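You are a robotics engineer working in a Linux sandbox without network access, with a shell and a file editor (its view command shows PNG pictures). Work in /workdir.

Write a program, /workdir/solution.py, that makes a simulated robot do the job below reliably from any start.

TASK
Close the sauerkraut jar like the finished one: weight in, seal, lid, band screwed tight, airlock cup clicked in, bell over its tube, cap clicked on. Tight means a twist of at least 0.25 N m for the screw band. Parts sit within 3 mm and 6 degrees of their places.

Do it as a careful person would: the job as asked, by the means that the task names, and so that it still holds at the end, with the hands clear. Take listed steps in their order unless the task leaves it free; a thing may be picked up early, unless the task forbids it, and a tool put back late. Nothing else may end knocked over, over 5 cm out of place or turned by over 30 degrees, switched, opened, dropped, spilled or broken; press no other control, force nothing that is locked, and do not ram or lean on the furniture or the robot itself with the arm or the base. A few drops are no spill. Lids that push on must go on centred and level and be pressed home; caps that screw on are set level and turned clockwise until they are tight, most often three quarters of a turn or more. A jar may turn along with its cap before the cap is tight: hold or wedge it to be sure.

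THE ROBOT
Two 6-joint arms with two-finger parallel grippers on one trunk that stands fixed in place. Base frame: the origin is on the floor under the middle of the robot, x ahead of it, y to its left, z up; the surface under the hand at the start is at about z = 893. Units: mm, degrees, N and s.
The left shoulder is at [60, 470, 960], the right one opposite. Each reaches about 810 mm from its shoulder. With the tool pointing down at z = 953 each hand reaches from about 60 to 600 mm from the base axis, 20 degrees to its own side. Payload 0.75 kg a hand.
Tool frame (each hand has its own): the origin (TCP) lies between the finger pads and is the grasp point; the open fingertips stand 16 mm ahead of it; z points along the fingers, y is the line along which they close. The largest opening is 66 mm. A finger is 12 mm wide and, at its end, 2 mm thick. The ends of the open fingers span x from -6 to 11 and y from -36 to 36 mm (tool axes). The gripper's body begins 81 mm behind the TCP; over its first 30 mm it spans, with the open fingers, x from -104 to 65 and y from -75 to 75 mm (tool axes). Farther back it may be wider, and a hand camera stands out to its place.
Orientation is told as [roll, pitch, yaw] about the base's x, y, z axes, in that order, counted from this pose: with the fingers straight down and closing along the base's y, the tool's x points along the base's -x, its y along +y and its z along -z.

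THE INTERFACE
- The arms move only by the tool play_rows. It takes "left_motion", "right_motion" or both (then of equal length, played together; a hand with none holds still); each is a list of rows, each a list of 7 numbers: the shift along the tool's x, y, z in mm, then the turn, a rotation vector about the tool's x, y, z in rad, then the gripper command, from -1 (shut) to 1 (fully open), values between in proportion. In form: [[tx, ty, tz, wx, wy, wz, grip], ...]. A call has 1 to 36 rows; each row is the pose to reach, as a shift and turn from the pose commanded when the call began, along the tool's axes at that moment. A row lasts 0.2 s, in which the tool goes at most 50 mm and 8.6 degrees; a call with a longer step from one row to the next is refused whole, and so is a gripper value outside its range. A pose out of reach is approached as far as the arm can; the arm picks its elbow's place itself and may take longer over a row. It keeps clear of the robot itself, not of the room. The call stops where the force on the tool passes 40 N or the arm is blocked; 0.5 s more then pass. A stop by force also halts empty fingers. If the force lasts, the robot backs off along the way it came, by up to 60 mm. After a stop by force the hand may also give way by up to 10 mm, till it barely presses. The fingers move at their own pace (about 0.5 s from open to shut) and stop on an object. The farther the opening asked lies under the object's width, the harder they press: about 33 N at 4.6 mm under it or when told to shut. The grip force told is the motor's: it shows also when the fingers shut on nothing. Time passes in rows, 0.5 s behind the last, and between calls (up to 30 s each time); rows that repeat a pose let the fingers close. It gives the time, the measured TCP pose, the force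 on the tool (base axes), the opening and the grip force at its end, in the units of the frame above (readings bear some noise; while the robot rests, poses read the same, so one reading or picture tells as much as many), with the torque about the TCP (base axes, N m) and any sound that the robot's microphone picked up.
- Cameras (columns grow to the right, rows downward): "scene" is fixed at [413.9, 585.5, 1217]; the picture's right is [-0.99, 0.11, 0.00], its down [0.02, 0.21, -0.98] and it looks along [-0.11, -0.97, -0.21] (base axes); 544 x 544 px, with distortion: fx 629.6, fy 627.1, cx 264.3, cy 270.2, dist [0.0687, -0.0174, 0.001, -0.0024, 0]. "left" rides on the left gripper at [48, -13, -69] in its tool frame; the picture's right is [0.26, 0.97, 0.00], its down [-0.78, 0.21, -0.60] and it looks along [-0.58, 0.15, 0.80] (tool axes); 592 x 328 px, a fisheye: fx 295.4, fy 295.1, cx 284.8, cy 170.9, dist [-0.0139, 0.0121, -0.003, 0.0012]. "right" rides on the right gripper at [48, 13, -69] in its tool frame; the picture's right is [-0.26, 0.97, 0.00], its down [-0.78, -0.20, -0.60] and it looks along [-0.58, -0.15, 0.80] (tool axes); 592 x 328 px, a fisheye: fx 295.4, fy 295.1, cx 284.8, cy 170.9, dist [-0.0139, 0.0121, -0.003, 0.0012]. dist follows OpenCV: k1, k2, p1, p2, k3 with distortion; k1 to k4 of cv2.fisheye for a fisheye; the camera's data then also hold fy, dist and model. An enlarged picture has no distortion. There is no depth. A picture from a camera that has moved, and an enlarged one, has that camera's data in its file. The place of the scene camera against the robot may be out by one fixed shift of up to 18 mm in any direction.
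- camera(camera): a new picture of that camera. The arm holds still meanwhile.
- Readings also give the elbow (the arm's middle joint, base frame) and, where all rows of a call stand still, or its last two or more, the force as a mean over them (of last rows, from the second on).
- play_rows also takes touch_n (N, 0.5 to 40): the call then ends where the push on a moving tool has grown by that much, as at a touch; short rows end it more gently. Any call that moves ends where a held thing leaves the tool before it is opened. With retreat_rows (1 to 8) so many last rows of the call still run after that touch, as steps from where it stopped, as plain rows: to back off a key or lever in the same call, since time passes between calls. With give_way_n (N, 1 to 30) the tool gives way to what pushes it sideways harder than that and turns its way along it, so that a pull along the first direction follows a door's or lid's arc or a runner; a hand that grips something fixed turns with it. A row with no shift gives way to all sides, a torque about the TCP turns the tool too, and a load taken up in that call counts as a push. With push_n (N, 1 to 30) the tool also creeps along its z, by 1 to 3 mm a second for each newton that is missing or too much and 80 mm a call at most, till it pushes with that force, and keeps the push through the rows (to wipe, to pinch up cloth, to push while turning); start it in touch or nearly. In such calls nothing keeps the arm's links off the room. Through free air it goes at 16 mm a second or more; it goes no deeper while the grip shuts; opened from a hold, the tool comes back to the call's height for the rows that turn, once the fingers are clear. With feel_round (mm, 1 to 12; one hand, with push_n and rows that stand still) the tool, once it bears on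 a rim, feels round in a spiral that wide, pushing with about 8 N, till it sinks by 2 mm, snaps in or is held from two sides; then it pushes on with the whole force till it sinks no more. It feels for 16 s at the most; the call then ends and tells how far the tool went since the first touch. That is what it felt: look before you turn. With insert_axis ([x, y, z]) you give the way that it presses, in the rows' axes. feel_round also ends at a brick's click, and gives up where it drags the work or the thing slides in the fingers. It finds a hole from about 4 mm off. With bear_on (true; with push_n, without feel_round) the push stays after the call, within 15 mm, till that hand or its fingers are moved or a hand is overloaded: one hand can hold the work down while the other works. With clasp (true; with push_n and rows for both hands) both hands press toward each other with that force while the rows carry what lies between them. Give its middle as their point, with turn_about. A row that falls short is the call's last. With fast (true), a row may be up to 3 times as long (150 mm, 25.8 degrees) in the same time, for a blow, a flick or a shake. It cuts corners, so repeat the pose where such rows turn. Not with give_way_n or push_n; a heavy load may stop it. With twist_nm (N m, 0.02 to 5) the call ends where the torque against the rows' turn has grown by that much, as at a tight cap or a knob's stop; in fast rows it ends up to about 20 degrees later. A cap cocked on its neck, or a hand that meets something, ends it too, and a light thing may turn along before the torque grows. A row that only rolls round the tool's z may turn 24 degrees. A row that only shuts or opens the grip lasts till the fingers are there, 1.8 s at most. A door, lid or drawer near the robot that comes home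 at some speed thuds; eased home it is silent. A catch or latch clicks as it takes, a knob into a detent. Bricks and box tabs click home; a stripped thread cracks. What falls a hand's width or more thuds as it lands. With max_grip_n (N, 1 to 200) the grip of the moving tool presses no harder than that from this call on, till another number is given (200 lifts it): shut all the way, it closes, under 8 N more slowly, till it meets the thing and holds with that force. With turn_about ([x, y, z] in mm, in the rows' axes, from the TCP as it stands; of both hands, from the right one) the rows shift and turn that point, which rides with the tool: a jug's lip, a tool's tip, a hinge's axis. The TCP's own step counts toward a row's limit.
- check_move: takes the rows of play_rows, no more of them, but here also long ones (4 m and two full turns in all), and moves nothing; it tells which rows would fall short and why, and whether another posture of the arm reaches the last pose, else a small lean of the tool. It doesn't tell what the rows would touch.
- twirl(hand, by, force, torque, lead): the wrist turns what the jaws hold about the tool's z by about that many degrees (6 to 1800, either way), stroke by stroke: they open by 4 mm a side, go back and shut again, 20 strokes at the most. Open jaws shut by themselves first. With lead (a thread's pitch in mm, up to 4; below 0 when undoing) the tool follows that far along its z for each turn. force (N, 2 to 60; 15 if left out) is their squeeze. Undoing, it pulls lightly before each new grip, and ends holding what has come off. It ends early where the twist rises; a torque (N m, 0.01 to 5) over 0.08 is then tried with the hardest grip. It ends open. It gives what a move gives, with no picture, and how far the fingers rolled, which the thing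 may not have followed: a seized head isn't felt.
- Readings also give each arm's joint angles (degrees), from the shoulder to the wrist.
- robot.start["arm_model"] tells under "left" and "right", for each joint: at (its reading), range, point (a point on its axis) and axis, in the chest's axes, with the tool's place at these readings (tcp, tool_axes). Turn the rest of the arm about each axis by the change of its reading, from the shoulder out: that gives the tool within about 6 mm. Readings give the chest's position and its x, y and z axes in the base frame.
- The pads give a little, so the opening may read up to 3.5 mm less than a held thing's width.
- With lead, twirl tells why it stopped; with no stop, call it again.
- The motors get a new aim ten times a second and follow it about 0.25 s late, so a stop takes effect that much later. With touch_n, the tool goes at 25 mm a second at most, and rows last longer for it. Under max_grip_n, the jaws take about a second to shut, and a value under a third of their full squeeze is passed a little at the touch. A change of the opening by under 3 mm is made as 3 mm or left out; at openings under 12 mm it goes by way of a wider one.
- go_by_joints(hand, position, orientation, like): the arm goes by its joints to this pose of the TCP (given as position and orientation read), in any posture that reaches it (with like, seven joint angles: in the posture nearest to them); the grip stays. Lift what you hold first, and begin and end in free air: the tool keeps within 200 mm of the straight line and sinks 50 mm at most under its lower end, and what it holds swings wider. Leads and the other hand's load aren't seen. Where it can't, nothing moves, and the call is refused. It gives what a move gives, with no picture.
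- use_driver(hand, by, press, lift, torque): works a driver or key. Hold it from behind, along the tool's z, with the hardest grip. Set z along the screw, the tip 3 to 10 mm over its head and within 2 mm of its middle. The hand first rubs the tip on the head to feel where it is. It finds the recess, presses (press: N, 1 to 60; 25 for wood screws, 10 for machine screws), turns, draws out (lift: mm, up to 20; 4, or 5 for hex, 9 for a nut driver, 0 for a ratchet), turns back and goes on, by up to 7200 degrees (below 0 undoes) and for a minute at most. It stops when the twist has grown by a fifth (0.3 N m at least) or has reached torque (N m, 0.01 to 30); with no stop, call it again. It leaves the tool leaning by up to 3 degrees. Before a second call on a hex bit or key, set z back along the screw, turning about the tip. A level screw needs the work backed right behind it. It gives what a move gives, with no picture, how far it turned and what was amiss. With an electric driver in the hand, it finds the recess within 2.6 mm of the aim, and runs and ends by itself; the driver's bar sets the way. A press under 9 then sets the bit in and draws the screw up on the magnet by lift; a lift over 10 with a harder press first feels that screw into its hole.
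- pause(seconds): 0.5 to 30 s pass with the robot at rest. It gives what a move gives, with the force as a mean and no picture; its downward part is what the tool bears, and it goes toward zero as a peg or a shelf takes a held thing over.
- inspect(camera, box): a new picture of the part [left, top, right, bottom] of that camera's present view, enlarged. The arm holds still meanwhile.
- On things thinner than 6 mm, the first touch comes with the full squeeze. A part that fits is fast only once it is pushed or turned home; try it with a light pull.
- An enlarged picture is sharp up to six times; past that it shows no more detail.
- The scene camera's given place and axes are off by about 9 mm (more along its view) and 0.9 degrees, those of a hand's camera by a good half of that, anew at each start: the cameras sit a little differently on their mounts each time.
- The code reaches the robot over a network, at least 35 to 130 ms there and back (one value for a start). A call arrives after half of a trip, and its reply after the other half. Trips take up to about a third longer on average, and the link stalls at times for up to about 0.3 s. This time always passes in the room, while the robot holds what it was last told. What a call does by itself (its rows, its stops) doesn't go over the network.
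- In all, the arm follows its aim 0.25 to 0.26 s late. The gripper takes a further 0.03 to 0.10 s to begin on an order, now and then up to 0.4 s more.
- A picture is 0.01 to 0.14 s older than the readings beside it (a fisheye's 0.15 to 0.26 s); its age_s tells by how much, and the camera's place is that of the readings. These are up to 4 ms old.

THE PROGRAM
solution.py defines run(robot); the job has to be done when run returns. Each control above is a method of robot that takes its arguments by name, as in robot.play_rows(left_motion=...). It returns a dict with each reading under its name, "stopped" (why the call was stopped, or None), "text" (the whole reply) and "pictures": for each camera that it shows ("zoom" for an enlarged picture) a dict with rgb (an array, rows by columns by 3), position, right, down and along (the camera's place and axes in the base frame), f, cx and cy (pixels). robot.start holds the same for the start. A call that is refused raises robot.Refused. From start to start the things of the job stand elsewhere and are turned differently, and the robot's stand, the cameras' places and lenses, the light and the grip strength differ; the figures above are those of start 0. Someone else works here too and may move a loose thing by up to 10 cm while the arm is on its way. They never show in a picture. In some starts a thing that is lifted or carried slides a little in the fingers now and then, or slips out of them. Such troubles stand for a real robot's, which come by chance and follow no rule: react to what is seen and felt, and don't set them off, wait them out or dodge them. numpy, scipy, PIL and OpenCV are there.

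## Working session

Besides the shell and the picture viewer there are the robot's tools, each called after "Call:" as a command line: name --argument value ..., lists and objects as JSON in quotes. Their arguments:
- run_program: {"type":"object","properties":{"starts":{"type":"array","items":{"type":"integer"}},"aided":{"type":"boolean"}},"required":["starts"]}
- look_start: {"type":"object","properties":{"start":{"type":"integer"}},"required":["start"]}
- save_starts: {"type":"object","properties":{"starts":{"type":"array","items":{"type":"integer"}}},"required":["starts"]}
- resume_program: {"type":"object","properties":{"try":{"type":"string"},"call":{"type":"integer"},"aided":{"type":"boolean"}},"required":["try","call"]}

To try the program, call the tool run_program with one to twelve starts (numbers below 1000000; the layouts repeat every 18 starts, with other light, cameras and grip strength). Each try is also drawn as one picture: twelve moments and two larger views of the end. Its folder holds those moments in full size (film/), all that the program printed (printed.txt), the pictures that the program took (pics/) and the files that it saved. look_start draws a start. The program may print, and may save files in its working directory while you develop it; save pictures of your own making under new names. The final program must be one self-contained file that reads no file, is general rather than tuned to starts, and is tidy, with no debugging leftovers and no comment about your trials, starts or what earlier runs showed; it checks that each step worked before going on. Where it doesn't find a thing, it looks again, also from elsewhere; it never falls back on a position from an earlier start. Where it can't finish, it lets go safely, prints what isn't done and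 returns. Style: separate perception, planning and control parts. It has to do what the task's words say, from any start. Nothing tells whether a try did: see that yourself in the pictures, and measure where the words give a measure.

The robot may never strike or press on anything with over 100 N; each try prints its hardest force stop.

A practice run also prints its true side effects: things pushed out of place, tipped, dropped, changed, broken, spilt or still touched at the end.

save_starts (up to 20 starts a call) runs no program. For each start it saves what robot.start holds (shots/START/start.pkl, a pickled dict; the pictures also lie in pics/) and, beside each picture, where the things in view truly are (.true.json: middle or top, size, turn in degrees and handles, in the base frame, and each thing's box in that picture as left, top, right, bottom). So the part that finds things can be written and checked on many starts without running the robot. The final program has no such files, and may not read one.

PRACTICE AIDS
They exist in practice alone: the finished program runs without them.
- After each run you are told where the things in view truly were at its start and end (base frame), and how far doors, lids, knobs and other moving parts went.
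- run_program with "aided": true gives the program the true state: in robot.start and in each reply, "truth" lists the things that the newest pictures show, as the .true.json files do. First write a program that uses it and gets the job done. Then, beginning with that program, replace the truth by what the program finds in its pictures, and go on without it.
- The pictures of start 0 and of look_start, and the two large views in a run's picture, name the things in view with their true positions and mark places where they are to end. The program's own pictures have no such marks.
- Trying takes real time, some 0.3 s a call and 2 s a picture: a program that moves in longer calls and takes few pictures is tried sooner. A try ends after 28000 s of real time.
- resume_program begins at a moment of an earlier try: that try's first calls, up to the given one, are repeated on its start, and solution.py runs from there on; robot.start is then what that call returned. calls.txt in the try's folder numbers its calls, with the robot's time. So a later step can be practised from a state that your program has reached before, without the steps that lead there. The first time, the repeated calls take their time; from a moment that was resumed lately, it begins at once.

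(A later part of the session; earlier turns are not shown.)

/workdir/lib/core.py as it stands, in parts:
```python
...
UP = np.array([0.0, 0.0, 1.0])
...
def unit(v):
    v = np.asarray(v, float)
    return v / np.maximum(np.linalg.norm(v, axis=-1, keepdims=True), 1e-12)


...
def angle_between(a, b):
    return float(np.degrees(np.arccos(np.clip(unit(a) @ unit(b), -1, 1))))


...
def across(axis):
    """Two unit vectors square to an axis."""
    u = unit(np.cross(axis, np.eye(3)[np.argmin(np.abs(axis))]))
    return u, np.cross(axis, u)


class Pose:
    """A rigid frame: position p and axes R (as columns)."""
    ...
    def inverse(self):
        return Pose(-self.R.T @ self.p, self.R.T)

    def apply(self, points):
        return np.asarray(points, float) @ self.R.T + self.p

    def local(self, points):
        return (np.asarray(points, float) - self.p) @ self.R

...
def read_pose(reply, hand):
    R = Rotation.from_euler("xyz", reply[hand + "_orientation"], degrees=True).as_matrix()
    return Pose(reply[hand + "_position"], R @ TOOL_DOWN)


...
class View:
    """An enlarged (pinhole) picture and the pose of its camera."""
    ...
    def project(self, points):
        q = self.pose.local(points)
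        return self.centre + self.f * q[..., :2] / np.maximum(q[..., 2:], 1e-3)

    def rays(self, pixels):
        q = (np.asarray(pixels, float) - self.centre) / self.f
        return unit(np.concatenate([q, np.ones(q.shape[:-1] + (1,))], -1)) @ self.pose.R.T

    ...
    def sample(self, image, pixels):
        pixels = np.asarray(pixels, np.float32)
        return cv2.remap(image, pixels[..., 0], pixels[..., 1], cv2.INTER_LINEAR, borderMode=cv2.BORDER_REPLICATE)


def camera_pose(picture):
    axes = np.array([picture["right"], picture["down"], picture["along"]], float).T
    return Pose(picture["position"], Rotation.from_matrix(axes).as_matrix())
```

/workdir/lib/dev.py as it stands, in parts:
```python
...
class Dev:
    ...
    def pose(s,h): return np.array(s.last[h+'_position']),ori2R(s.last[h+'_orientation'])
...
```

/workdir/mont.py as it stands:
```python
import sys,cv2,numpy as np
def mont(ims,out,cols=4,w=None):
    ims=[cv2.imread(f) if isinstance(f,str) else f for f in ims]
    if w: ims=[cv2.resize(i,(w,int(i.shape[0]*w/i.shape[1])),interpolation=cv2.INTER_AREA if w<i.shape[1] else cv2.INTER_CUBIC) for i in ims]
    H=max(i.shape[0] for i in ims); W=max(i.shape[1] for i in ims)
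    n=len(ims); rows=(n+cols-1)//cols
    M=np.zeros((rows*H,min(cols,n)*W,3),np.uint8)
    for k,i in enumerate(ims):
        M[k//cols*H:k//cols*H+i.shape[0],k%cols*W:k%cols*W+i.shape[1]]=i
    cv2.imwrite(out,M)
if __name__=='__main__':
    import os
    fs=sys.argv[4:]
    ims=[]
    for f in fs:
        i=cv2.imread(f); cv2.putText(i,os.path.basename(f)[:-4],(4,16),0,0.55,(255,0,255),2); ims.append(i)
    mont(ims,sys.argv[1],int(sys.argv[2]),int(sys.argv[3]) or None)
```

Call:
run_program --starts '[4,14,0]' --aided true

```text
start 4: the program ran to its end; ended at 141 s after 114 calls; force stops 0; side effects: none; picture: runs/007_start4/film.png
truly, at the start (base frame, mm): sauerkraut jar middle [442.0, 103.0, 955.0], turned -153.0 degrees; pickle weight middle [331.0, 58.0, 906.0], turned -137.0 degrees; jar seal middle [337.0, 182.0, 898.0], turned 14.0 degrees; airlock lid middle [380.0, -105.0, 904.0], turned -93.0 degrees; airlock bell middle [375.0, -8.0, 908.0], turned -175.0 degrees; screw band middle [455.0, 211.0, 902.0], turned -173.0 degrees; airlock cup middle [555.0, 175.0, 910.0], turned 110.0 degrees; dust cap middle [490.0, 8.0, 899.0], turned 25.0 degrees; waffle iron lid middle [470.0, -248.0, 982.0], turned to -0.0 degrees (shut 0.0, open 100.0); airlock stand middle [532.0, 210.0, 903.0], turned -180.0 degrees; waffle iron middle [470.0, -265.0, 929.0], turned -180.0 degrees; finished kraut jar middle [620.0, 70.0, 992.0], turned -135.0 degrees; vacuum pump knob middle [700.0, -340.0, 1099.0], slid to -0.0 (shut 0.0, open 26.0); vacuum canister lid middle [700.0, -333.0, 1042.0], turned to -0.0 degrees (shut 0.0, open 102.0); waffle iron dial middle [528.0, -162.0, 929.0], turned to 0.0 degrees (shut 0.0, open 90.0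)
truly, at the end (base frame, mm): sauerkraut jar middle [442.0, 103.0, 955.0], turned -153.0 degrees; pickle weight middle [331.0, 58.0, 906.0], turned -137.0 degrees; jar seal middle [337.0, 182.0, 898.0], turned 14.0 degrees; airlock lid middle [380.0, -105.0, 904.0], turned -93.0 degrees; airlock bell middle [375.0, -8.0, 908.0], turned -175.0 degrees; screw band middle [455.0, 211.0, 902.0], turned -173.0 degrees; airlock cup middle [555.0, 175.0, 910.0], turned 110.0 degrees; dust cap middle [490.0, 8.0, 899.0], turned 25.0 degrees; waffle iron lid middle [470.0, -248.0, 982.0], turned to -0.0 degrees (shut 0.0, open 100.0); waffle iron middle [470.0, -265.0, 929.0], turned -180.0 degrees; airlock stand middle [532.0, 210.0, 903.0], turned -180.0 degrees; waffle iron dial middle [528.0, -162.0, 929.0], turned to 0.0 degrees (shut 0.0, open 90.0)
truly, parts that move: waffle iron lid turns from 0 (shut) to 100 (open) degrees: -0 at the start, -0 to -0 on the way, -0 at the end; vacuum pump knob slides from 0 (shut) to 26 (open) mm: -0 at the start, -0 to -0 on the way, -0 at the end; vacuum canister lid turns from 0 (shut) to 102 (open) degrees: -0 at the start, -0 to -0 on the way, -0 at the end; waffle iron dial turns from 0 (shut) to 90 (open) degrees: 0 at the start, 0 to 0 on the way, 0 at the end; top baking drawer slides from 0 (shut) to 392 (open) mm: 0 at the start, 0 to 0 on the way, 0 at the end

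start 14: the program ran to its end; ended at 137 s after 110 calls; force stops 0; side effects: none; picture: runs/007_start14/film.png
truly, at the start (base frame, mm): sauerkraut jar middle [420.0, 82.0, 955.0], turned 88.0 degrees; pickle weight middle [339.0, -8.0, 906.0], turned 37.0 degrees; jar seal middle [311.0, 150.0, 898.0], turned -153.0 degrees; airlock lid middle [449.0, -68.0, 904.0], turned -100.0 degrees; airlock bell middle [307.0, -105.0, 908.0], turned 6.0 degrees; screw band middle [410.0, 207.0, 902.0], turned 129.0 degrees; airlock cup middle [514.0, 79.0, 910.0], turned 133.0 degrees; dust cap middle [434.0, 7.0, 899.0], turned 177.0 degrees; waffle iron lid middle [470.0, -249.0, 982.0], turned to -0.0 degrees (shut 0.0, open 100.0); waffle iron dial middle [528.0, -163.0, 929.0], turned to 0.0 degrees (shut 0.0, open 90.0); waffle iron middle [470.0, -266.0, 929.0], turned 180.0 degrees; airlock stand middle [532.0, 210.0, 903.0], turned 180.0 degrees; finished kraut jar middle [620.0, 70.0, 992.0], turned -135.0 degrees; batter jug middle [634.0, -59.0, 943.0], turned 110.0 degrees
truly, at the end (base frame, mm): sauerkraut jar middle [420.0, 82.0, 955.0], turned 88.0 degrees; pickle weight middle [339.0, -8.0, 906.0], turned 37.0 degrees; jar seal middle [311.0, 150.0, 898.0], turned -153.0 degrees; airlock lid middle [449.0, -68.0, 904.0], turned -100.0 degrees; airlock bell middle [307.0, -105.0, 908.0], turned 6.0 degrees; screw band middle [410.0, 207.0, 902.0], turned 129.0 degrees; airlock cup middle [514.0, 79.0, 910.0], turned 133.0 degrees; dust cap middle [434.0, 7.0, 899.0], turned 177.0 degrees; waffle iron lid middle [470.0, -249.0, 982.0], turned to -0.0 degrees (shut 0.0, open 100.0); waffle iron middle [470.0, -266.0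, 929.0], turned 180.0 degrees; airlock stand middle [532.0, 210.0, 903.0], turned 180.0 degrees
truly, parts that move: waffle iron lid turns from 0 (shut) to 100 (open) degrees: -0 at the start, -0 to -0 on the way, -0 at the end; waffle iron dial turns from 0 (shut) to 90 (open) degrees: 0 at the start, 0 to 0 on the way, 0 at the end; top baking drawer slides from 0 (shut) to 392 (open) mm: 0 at the start, 0 to 0 on the way, 0 at the end; vacuum canister lid turns from 0 (shut) to 102 (open) degrees: -0 at the start, -0 to -0 on the way, -0 at the end

start 0: the program ran to its end; ended at 142 s after 122 calls; force stops 0; side effects: none; picture: runs/007_start0/film.png
truly, at the start (base frame, mm): sauerkraut jar middle [480.0, -112.0, 955.0], turned 111.0 degrees; pickle weight middle [347.0, -34.0, 906.0], turned 177.0 degrees; jar seal middle [332.0, -145.0, 898.0], turned -82.0 degrees; airlock lid middle [413.0, -291.0, 904.0], turned 121.0 degrees; airlock bell middle [407.0, -53.0, 908.0], turned 25.0 degrees; screw band middle [455.0, 27.0, 902.0], turned 176.0 degrees; airlock cup middle [546.0, -32.0, 910.0], turned 84.0 degrees; dust cap middle [414.0, -195.0, 899.0], turned 171.0 degrees; airlock stand middle [532.0, 10.0, 903.0], turned 180.0 degrees; waffle iron lid middle [470.0, -449.0, 982.0], turned to -0.0 degrees (shut 0.0, open 100.0); finished kraut jar middle [620.0, -130.0, 992.0], turned -135.0 degrees; waffle iron dial middle [528.0, -363.0, 929.0], turned to 0.0 degrees (shut 0.0, open 90.0); waffle iron middle [470.0, -466.0, 929.0], turned 180.0 degrees; batter jug middle [634.0, -259.0, 943.0], turned 110.0 degrees
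truly, at the end (base frame, mm): sauerkraut jar middle [480.0, -112.0, 955.0], turned 111.0 degrees; pickle weight middle [347.0, -34.0, 906.0], turned 177.0 degrees; jar seal middle [332.0, -145.0, 898.0], turned -82.0 degrees; airlock lid middle [413.0, -291.0, 904.0], turned 121.0 degrees; airlock bell middle [407.0, -53.0, 908.0], turned 25.0 degrees; screw band middle [455.0, 27.0, 902.0], turned 176.0 degrees; airlock cup middle [546.0, -32.0, 910.0], turned 84.0 degrees; dust cap middle [414.0, -195.0, 899.0], turned 171.0 degrees; waffle iron lid middle [470.0, -449.0, 982.0], turned to -0.0 degrees (shut 0.0, open 100.0); waffle iron middle [470.0, -466.0, 929.0], turned 180.0 degrees; waffle iron dial middle [528.0, -363.0, 929.0], turned to 0.0 degrees (shut 0.0, open 90.0)
truly, parts that move: waffle iron lid turns from 0 (shut) to 100 (open) degrees: -0 at the start, -0 to -0 on the way, -0 at the end; waffle iron dial turns from 0 (shut) to 90 (open) degrees: 0 at the start, 0 to 0 on the way, 0 at the end; top baking drawer slides from 0 (shut) to 392 (open) mm: 0 at the start, 0 to 0 on the way, 0 at the end; second baking drawer slides from 0 (shut) to 392 (open) mm: 0 at the start, 0 to 0 on the way, 0 at the end
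```

```bash
cd /workdir; cat > lib/data.py <<'E'
from core import *
import pickle,glob,sys
sys.path.insert(0,'/workdir')
from mont import mont
def load(d):
    L=pickle.load(open(d+'/log.pkl','rb')); out=[]; truth={}
    for tag,r in L:
        for t in r.get('truth',[]) or []: truth[t['name']]=t
        if 'left_position' in r: last=r
        if 'zoom' in r['pictures'] and '|' in tag:
            h,n=tag.split('|'); p=r['pictures']['zoom']
            out.append(dict(hand=h,name=n,pic=p,last=last,truth=dict(truth),run=d,start=L[0][1],view=View(p,camera_pose(p))))
    return out
E
cat > t.py <<'E'
import sys; sys.path.insert(0,'lib')
from data import *
S=sum((load(d) for d in sorted(glob.glob('runs/007*'))),[])
ims=[]
for n in ["airlock cup","sauerkraut jar"]:
    x=[s for s in S if s['name']==n]; print(n,len(x))
    ims+=[s['view'].rgb[...,::-1] for s in (x[:6] if 'cup' in n else x[::2][:12]+x[1::2][:6])]
mont(ims,'v/a.png',6,300)
E
python3 t.py
```

```text
airlock cup 2
sauerkraut jar 24
```

View /workdir/v/a.png

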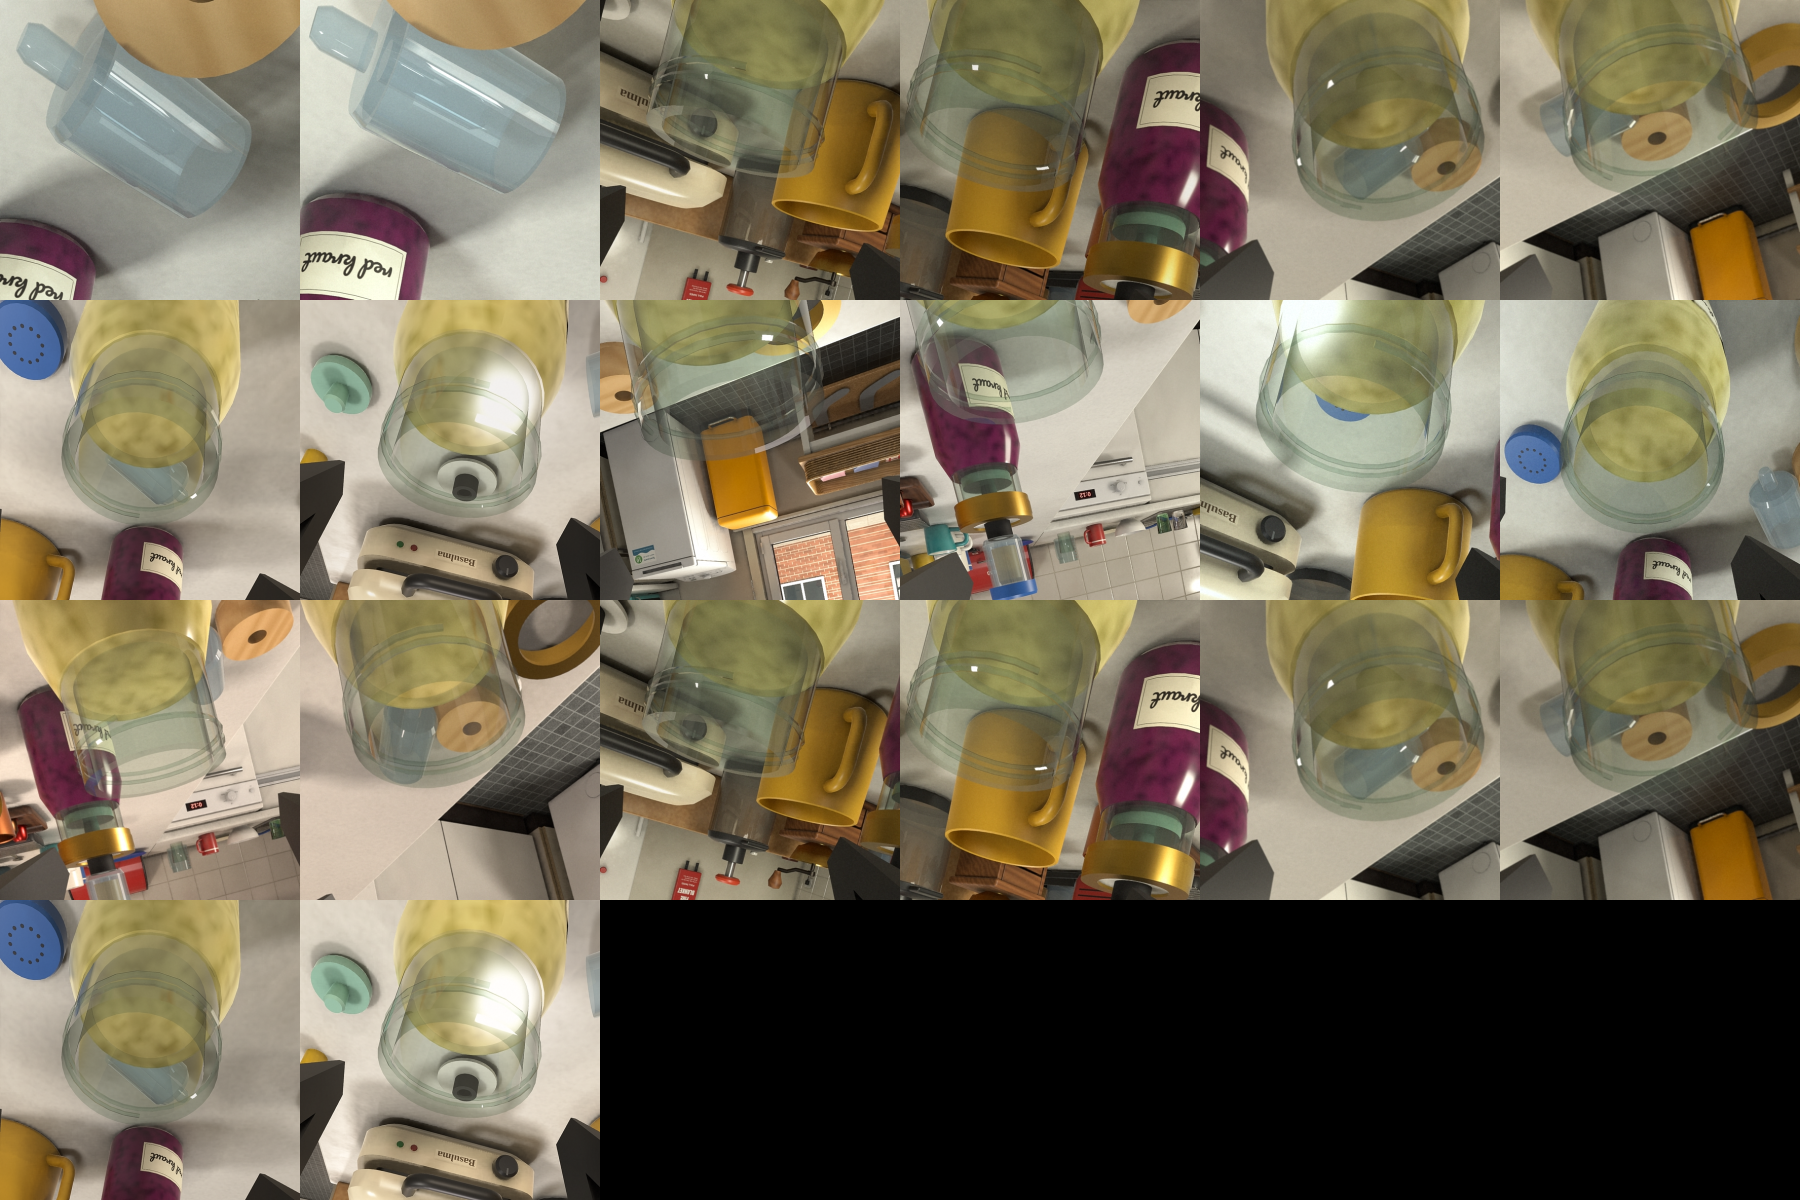

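```bash
cd /workdir; cat > t.py <<'E'
import sys; sys.path.insert(0,'lib')
from data import *
S=sum((load(d) for d in sorted(glob.glob('runs/007*'))),[])
x=[s for s in S if s['name']=='fingers']; w=[s for s in S if s['name']=='fingerswide']
def g(s):
    im=(255*(s['view'].rgb[...,::-1]/255.)**0.6).astype('u1').copy(); print(s['hand'],s['last'][s['hand']+'_grip_width'],s['pic']['f'],s['pic']['cx'],s['pic']['cy']); return im
mont([g(x[0]),g(x[2]),g(x[6]),g(w[0]),g(w[2]),g(w[3])],'v/a.png',3)
E
python3 t.py
```

```text
left 66.0 614.0 295.3 384.0
left 33.0 614.0 295.3 384.0
right 33.0 614.0 295.3 384.0
left 66.0 261.9 284.7 273.7
left 33.0 261.9 284.7 273.7
left 16.0 261.9 284.7 273.7
```

View /workdir/v/a.png

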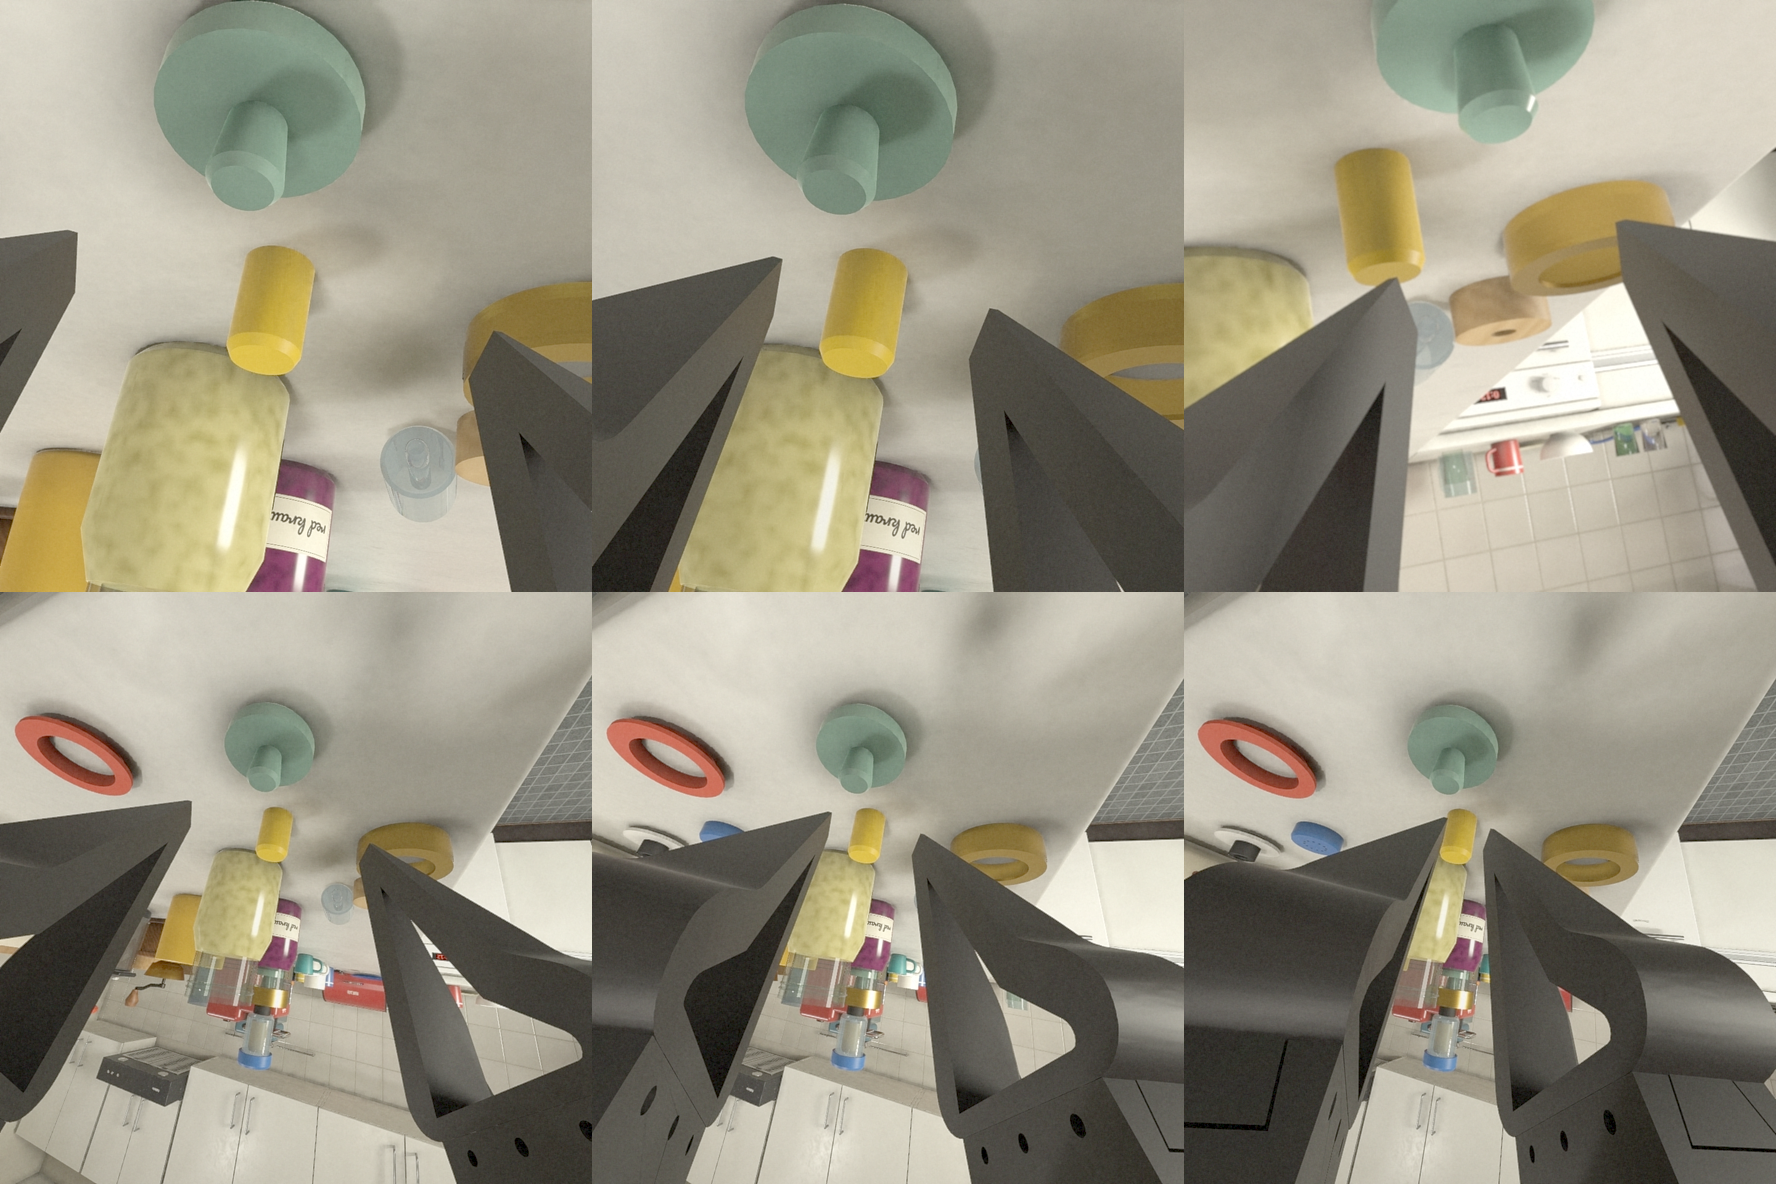

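```bash
cd /workdir; cat > t.py <<'E'
import sys; sys.path.insert(0,'lib')
from data import *
S=sum((load(d) for d in sorted(glob.glob('runs/007*'))),[])
x=[s for s in S if s['name']=='fingers']
s=x[0]; m=read_pose(s['start'],'left').inverse()@camera_pose(s['start']['pictures']['left'])
v=View(s['pic'],m)
def tri(obs):
    # point = (x, side*(w/2+e), z)
    A=[];b=[]
    for uv,side,w in obs:
        d=v.rays(uv); Pn=np.eye(3)-np.outer(d,d)
        M=np.array([[1,0,0,0],[0,side,0,1],[0,0,1,0]]); A.append(Pn@M); b.append(Pn@(m.p-np.array([0,side*w/2,0])))
    return np.linalg.lstsq(np.vstack(A),np.hstack(b),rcond=None)[0].round(2)
print(tri([((77,232),-1,66),((492,331),1,66),((190,259),-1,33),((398,309),1,33)]))
print(tri([((68,230),-1,66),((500,334),1,66),((183,257),-1,33),((405,311),1,33)]))
print(tri([((75,291),-1,66),((469,378),1,66),((180,315),-1,33),((377,358),1,33)]))
w=[s for s in S if s['name']=='fingerswide']; v=View(w[0]['pic'],m)
print('hole apex',tri([((167,252),-1,66),((383,296),1,66),((814-592,262),-1,33),((928-592,287),1,33)]))
print('hole base far',tri([((25,500),-1,66),((437,524),1,66),((720-592,508),-1,33),((960-592,521),1,33)]))
E
python3 t.py
```

```text
[ 5.26  0.17 16.01 -1.1 ]
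[ 5.84  1.04 14.72 -1.2 ]
[-4.29  0.04 15.47 -1.07]
hole apex [-0.39  2.15 -3.21 -0.83]
hole base far [-18.53   6.88 -56.65  -0.59]
```

```bash
cd /workdir; cat >> lib/core.py <<'E'


class Shape:
    """A body of revolution, given by its section: (radius, height) corners, anticlockwise."""

    def __init__(self, corners, colours, clear=False):
        self.corners = np.array(corners, float)
        self.colours = [colours] * len(corners) if isinstance(colours, str) else list(colours)
        self.clear = clear
        self.ends = np.roll(self.corners, -1, axis=0)
        run = self.ends - self.corners
        self.normals = unit(np.c_[run[:, 1], -run[:, 0]])
        self.radius, self.height = self.corners.max(0)

    def hits(self, origins, directions):
        """For rays in the body's frame: the distance to the surface (inf if missed) and the face met."""
        o, d = np.broadcast_arrays(origins, directions)
        a, b = self.normals.T
        c = np.sum(self.normals * self.corners, axis=1)
        e, g = c - b * o[:, 2:], -b * d[:, 2:]
        qa = a * a * np.sum(d[:, :2] ** 2, 1, keepdims=True) - g * g
        qb = a * a * np.sum(o[:, :2] * d[:, :2], 1, keepdims=True) - e * g
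        qc = a * a * np.sum(o[:, :2] ** 2, 1, keepdims=True) - e * e
        square = np.where(np.abs(a) < 1e-9, 0.0, qb * qb - qa * qc)
        root = np.sqrt(np.maximum(square, 0))
        qa = np.where(np.abs(qa) < 1e-12, 1e-12, qa)
        low, high = np.minimum(self.corners, self.ends) - 1e-3, np.maximum(self.corners, self.ends) + 1e-3
        best = np.full(qa.shape, np.inf)
        for t in ((-qb - root) / qa, (-qb + root) / qa):
            r = np.hypot(o[:, :1] + t * d[:, :1], o[:, 1:2] + t * d[:, 1:2])
            z = o[:, 2:] + t * d[:, 2:]
            met = ((square >= 0) & (t > 0) & (r >= low[:, 0]) & (r <= high[:, 0]) & (z >= low[:, 1])
                   & (z <= high[:, 1]) & (np.abs(a * r + b * z - c) < 1e-2))
            best = np.where(met, np.minimum(best, t), best)
        return best.min(1), best.argmin(1)

    def edges(self, eye, step):
        """Points on the rims and flanks that face an eye (body frame): place, tangent, outward way, face, is-contour."""
        found = []
        for i, (corner, end, normal) in enumerate(zip(self.corners, self.ends, self.normals)):
            before = self.normals[i - 1]
            if corner[0] > 0 and before @ normal < 0.97:
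                phi = np.linspace(0, 2 * np.pi, max(12, int(2 * np.pi * corner[0] / step)), endpoint=False)
                points = revolve(corner, phi)
                facing = [np.sum(revolve(n, phi) * (eye - points), 1) > 0 for n in (before, normal)]
                convex = before[0] * normal[1] - before[1] * normal[0] > 0
                seen = (facing[0] | facing[1] if convex else facing[0] & facing[1]) | self.clear
                face = np.where(facing[1], i, (i - 1) % len(self.corners))
                parts = (points, revolve((1, 0), phi + np.pi / 2), revolve(unit(before + normal), phi), face,
                         (facing[0] != facing[1]) & convex, np.full(len(phi), i))
                found.append([part[seen] for part in parts])
            length = np.linalg.norm(end - corner)
            if corner[0] + end[0] > 0 and (normal[0] > 0.1 or self.clear and normal[0] < -0.1) and length > step:
                cosine = (corner[0] - normal[1] * (eye[2] - corner[1]) / normal[0]) / np.hypot(*eye[:2])
                count = int(length / step)
                section = corner + ((np.arange(count) + 0.5) / count)[:, None] * (end - corner)
                for side in (-1, 1) if abs(cosine) < 1 else ():
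                    phi = np.full(count, np.arctan2(eye[1], eye[0]) + side * np.arccos(cosine))
                    found.append([revolve(section.T, phi), revolve(unit(end - corner), phi), revolve(normal, phi),
                                  np.full(count, i), np.full(count, normal[0] > 0), np.full(count, -1 - i)])
        return [np.concatenate(part) for part in zip(*found)]


def revolve(corner, phi):
    return np.stack(np.broadcast_arrays(corner[0] * np.cos(phi), corner[0] * np.sin(phi), corner[1]), -1)


class Body:
    """Shapes on a common axis; base is the middle of the foot."""

    def __init__(self, shapes, base, axis=UP):
        self.shapes, self.base, self.axis = shapes, np.array(base, float), unit(axis)

    def frame(self):
        return Pose(self.base, np.array([*across(self.axis), self.axis]).T)

    def point(self, height):
        return self.base + height * self.axis

    def seen_from(self, pose):
        """The same body after its frame is placed at pose."""
        return Body(self.shapes, pose.apply(self.base), pose.R @ self.axis)

    def depth(self, origins, directions, with_clear=False):
        frame = self.frame()
        o, d = frame.local(origins), directions @ frame.R
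        depths = [shape.hits(o, d)[0] for shape in self.shapes if with_clear or not shape.clear]
        return np.min(depths, axis=0) if depths else np.full(len(d), np.inf)
E
cat > lib/shapes.py <<'E'
from core import *
SH=dict(
weight=[Shape([(0,0),(18.5,0),(20.5,2),(20.5,10),(6,10),(7.5,23.5),(6,26),(0,26)],'mint')],
seal=[Shape([(18,0),(20.5,0),(22.2,3),(22.2,6.5),(27,6.5),(27,9.5),(18,9.5)],'red')],
lid=[Shape([(5,0),(15,0),(17.5,3),(17.5,6),(27,6),(27,9),(11,9),(11,22),(7,22),(5,20)],['white']*6+['black']*4)],
band=[Shape([(28,0),(31,0),(31,19),(21,19),(21,17),(28,17)],'gold')],
bell=[Shape([(0,0),(10.5,0),(10.5,28),(8.5,31),(0,31)],'yellow')],
cap=[Shape([(0,0),(20,0),(20,10),(18,12),(0,12)],'blue')],
stand=[Shape([(6,0),(24,0),(24,21),(6,21)],'wood')],
cup=[Shape([(0,0),(3,0),(5,4),(5,18),(14,18),(17,22),(17,65),(15,65),(15,23),(0,23)],'ice',True)],
jar=[Shape([(0,0),(31,0),(35,4),(35,72),(28,92),(0,92)],'kraut'),Shape([(22.5,92),(27,92),(27,125),(22.5,125)],'glass',True)],
)
NAMES={"pickle weight":'weight',"jar seal":'seal',"airlock lid":'lid',"screw band":'band',"airlock cup":'cup',"airlock bell":'bell',"dust cap":'cap',"sauerkraut jar":'jar',"airlock stand":'stand'}
def true_body(t):
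    n=NAMES[t['name']]; ax=UP
    if t['tilt']>45:
        y=np.radians(t['yaw']); ax=np.array([np.cos(y),np.sin(y),0])
    return Body(SH[n],np.array(t['centre'])-ax*t['size'][2]/2,ax)
E
cat > t.py <<'E'
import sys; sys.path.insert(0,'lib')
from data import *
from shapes import *
import json
# rectified side views from the scene zooms
ims=[]
def rect(run,k,c,S=7,W=80,H=80,z0=-5,ax=None):
    p=json.load(open(f'runs/{run}/pics/{k:03d}_zoom.json')); p['rgb']=cv2.imread(f'runs/{run}/pics/{k:03d}_zoom.png'); v=View(p,camera_pose(p))
    c=np.array(c,float); side=unit(np.cross(c-v.pose.p,UP))
    print(k,'elev',90-angle_between(v.pose.p-c,UP),'dist',np.linalg.norm(v.pose.p-c))
    u,w=np.meshgrid(np.arange(W*S)/S-W/2,z0+H-np.arange(H*S)/S)
    uv=v.project(c+u[...,None]*side+w[...,None]*UP); im=v.sample(v.rgb,uv)
    o=im.copy()
    for g in range(-50,200,5):
        x=int((g+W/2)*S);y=int((z0+H-g)*S); cv2.line(o,(x,0),(x,999),(255,0,255),1);cv2.line(o,(0,y),(999,y),(255,0,255),1)
        if g%10==0: cv2.putText(im,str(g),(x-8,H*S-4),0,.4,(0,0,255),1);cv2.putText(im,str(g),(0,y+4),0,.4,(0,0,255),1)
    return cv2.addWeighted(o,.2,im,.8,0)
r='004_start2'
mont([rect(r,1,[474,123,893],z0=60,H=85),rect(r,11,[601,205,893],z0=120,H=85),rect(r,12,[601,205,893],z0=70,H=85),rect(r,3,[414,32,893],z0=-25,H=85),rect(r,4,[445,-48,893],z0=-25,H=85),rect(r,5,[629,-13,893],z0=-25,H=85)],'v/a.png',3)
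E
python3 t.py
```

```text
1 elev 21.229422784065477 dist 868.2605369357749
11 elev 18.90216051213926 dist 970.5108757762584
12 elev 18.90216051213926 dist 970.5108757762584
3 elev 23.855716399889417 dist 777.3810905855635
4 elev 26.308698124088586 dist 709.3746259910909
5 elev 23.509762895277873 dist 788.156938686706
```

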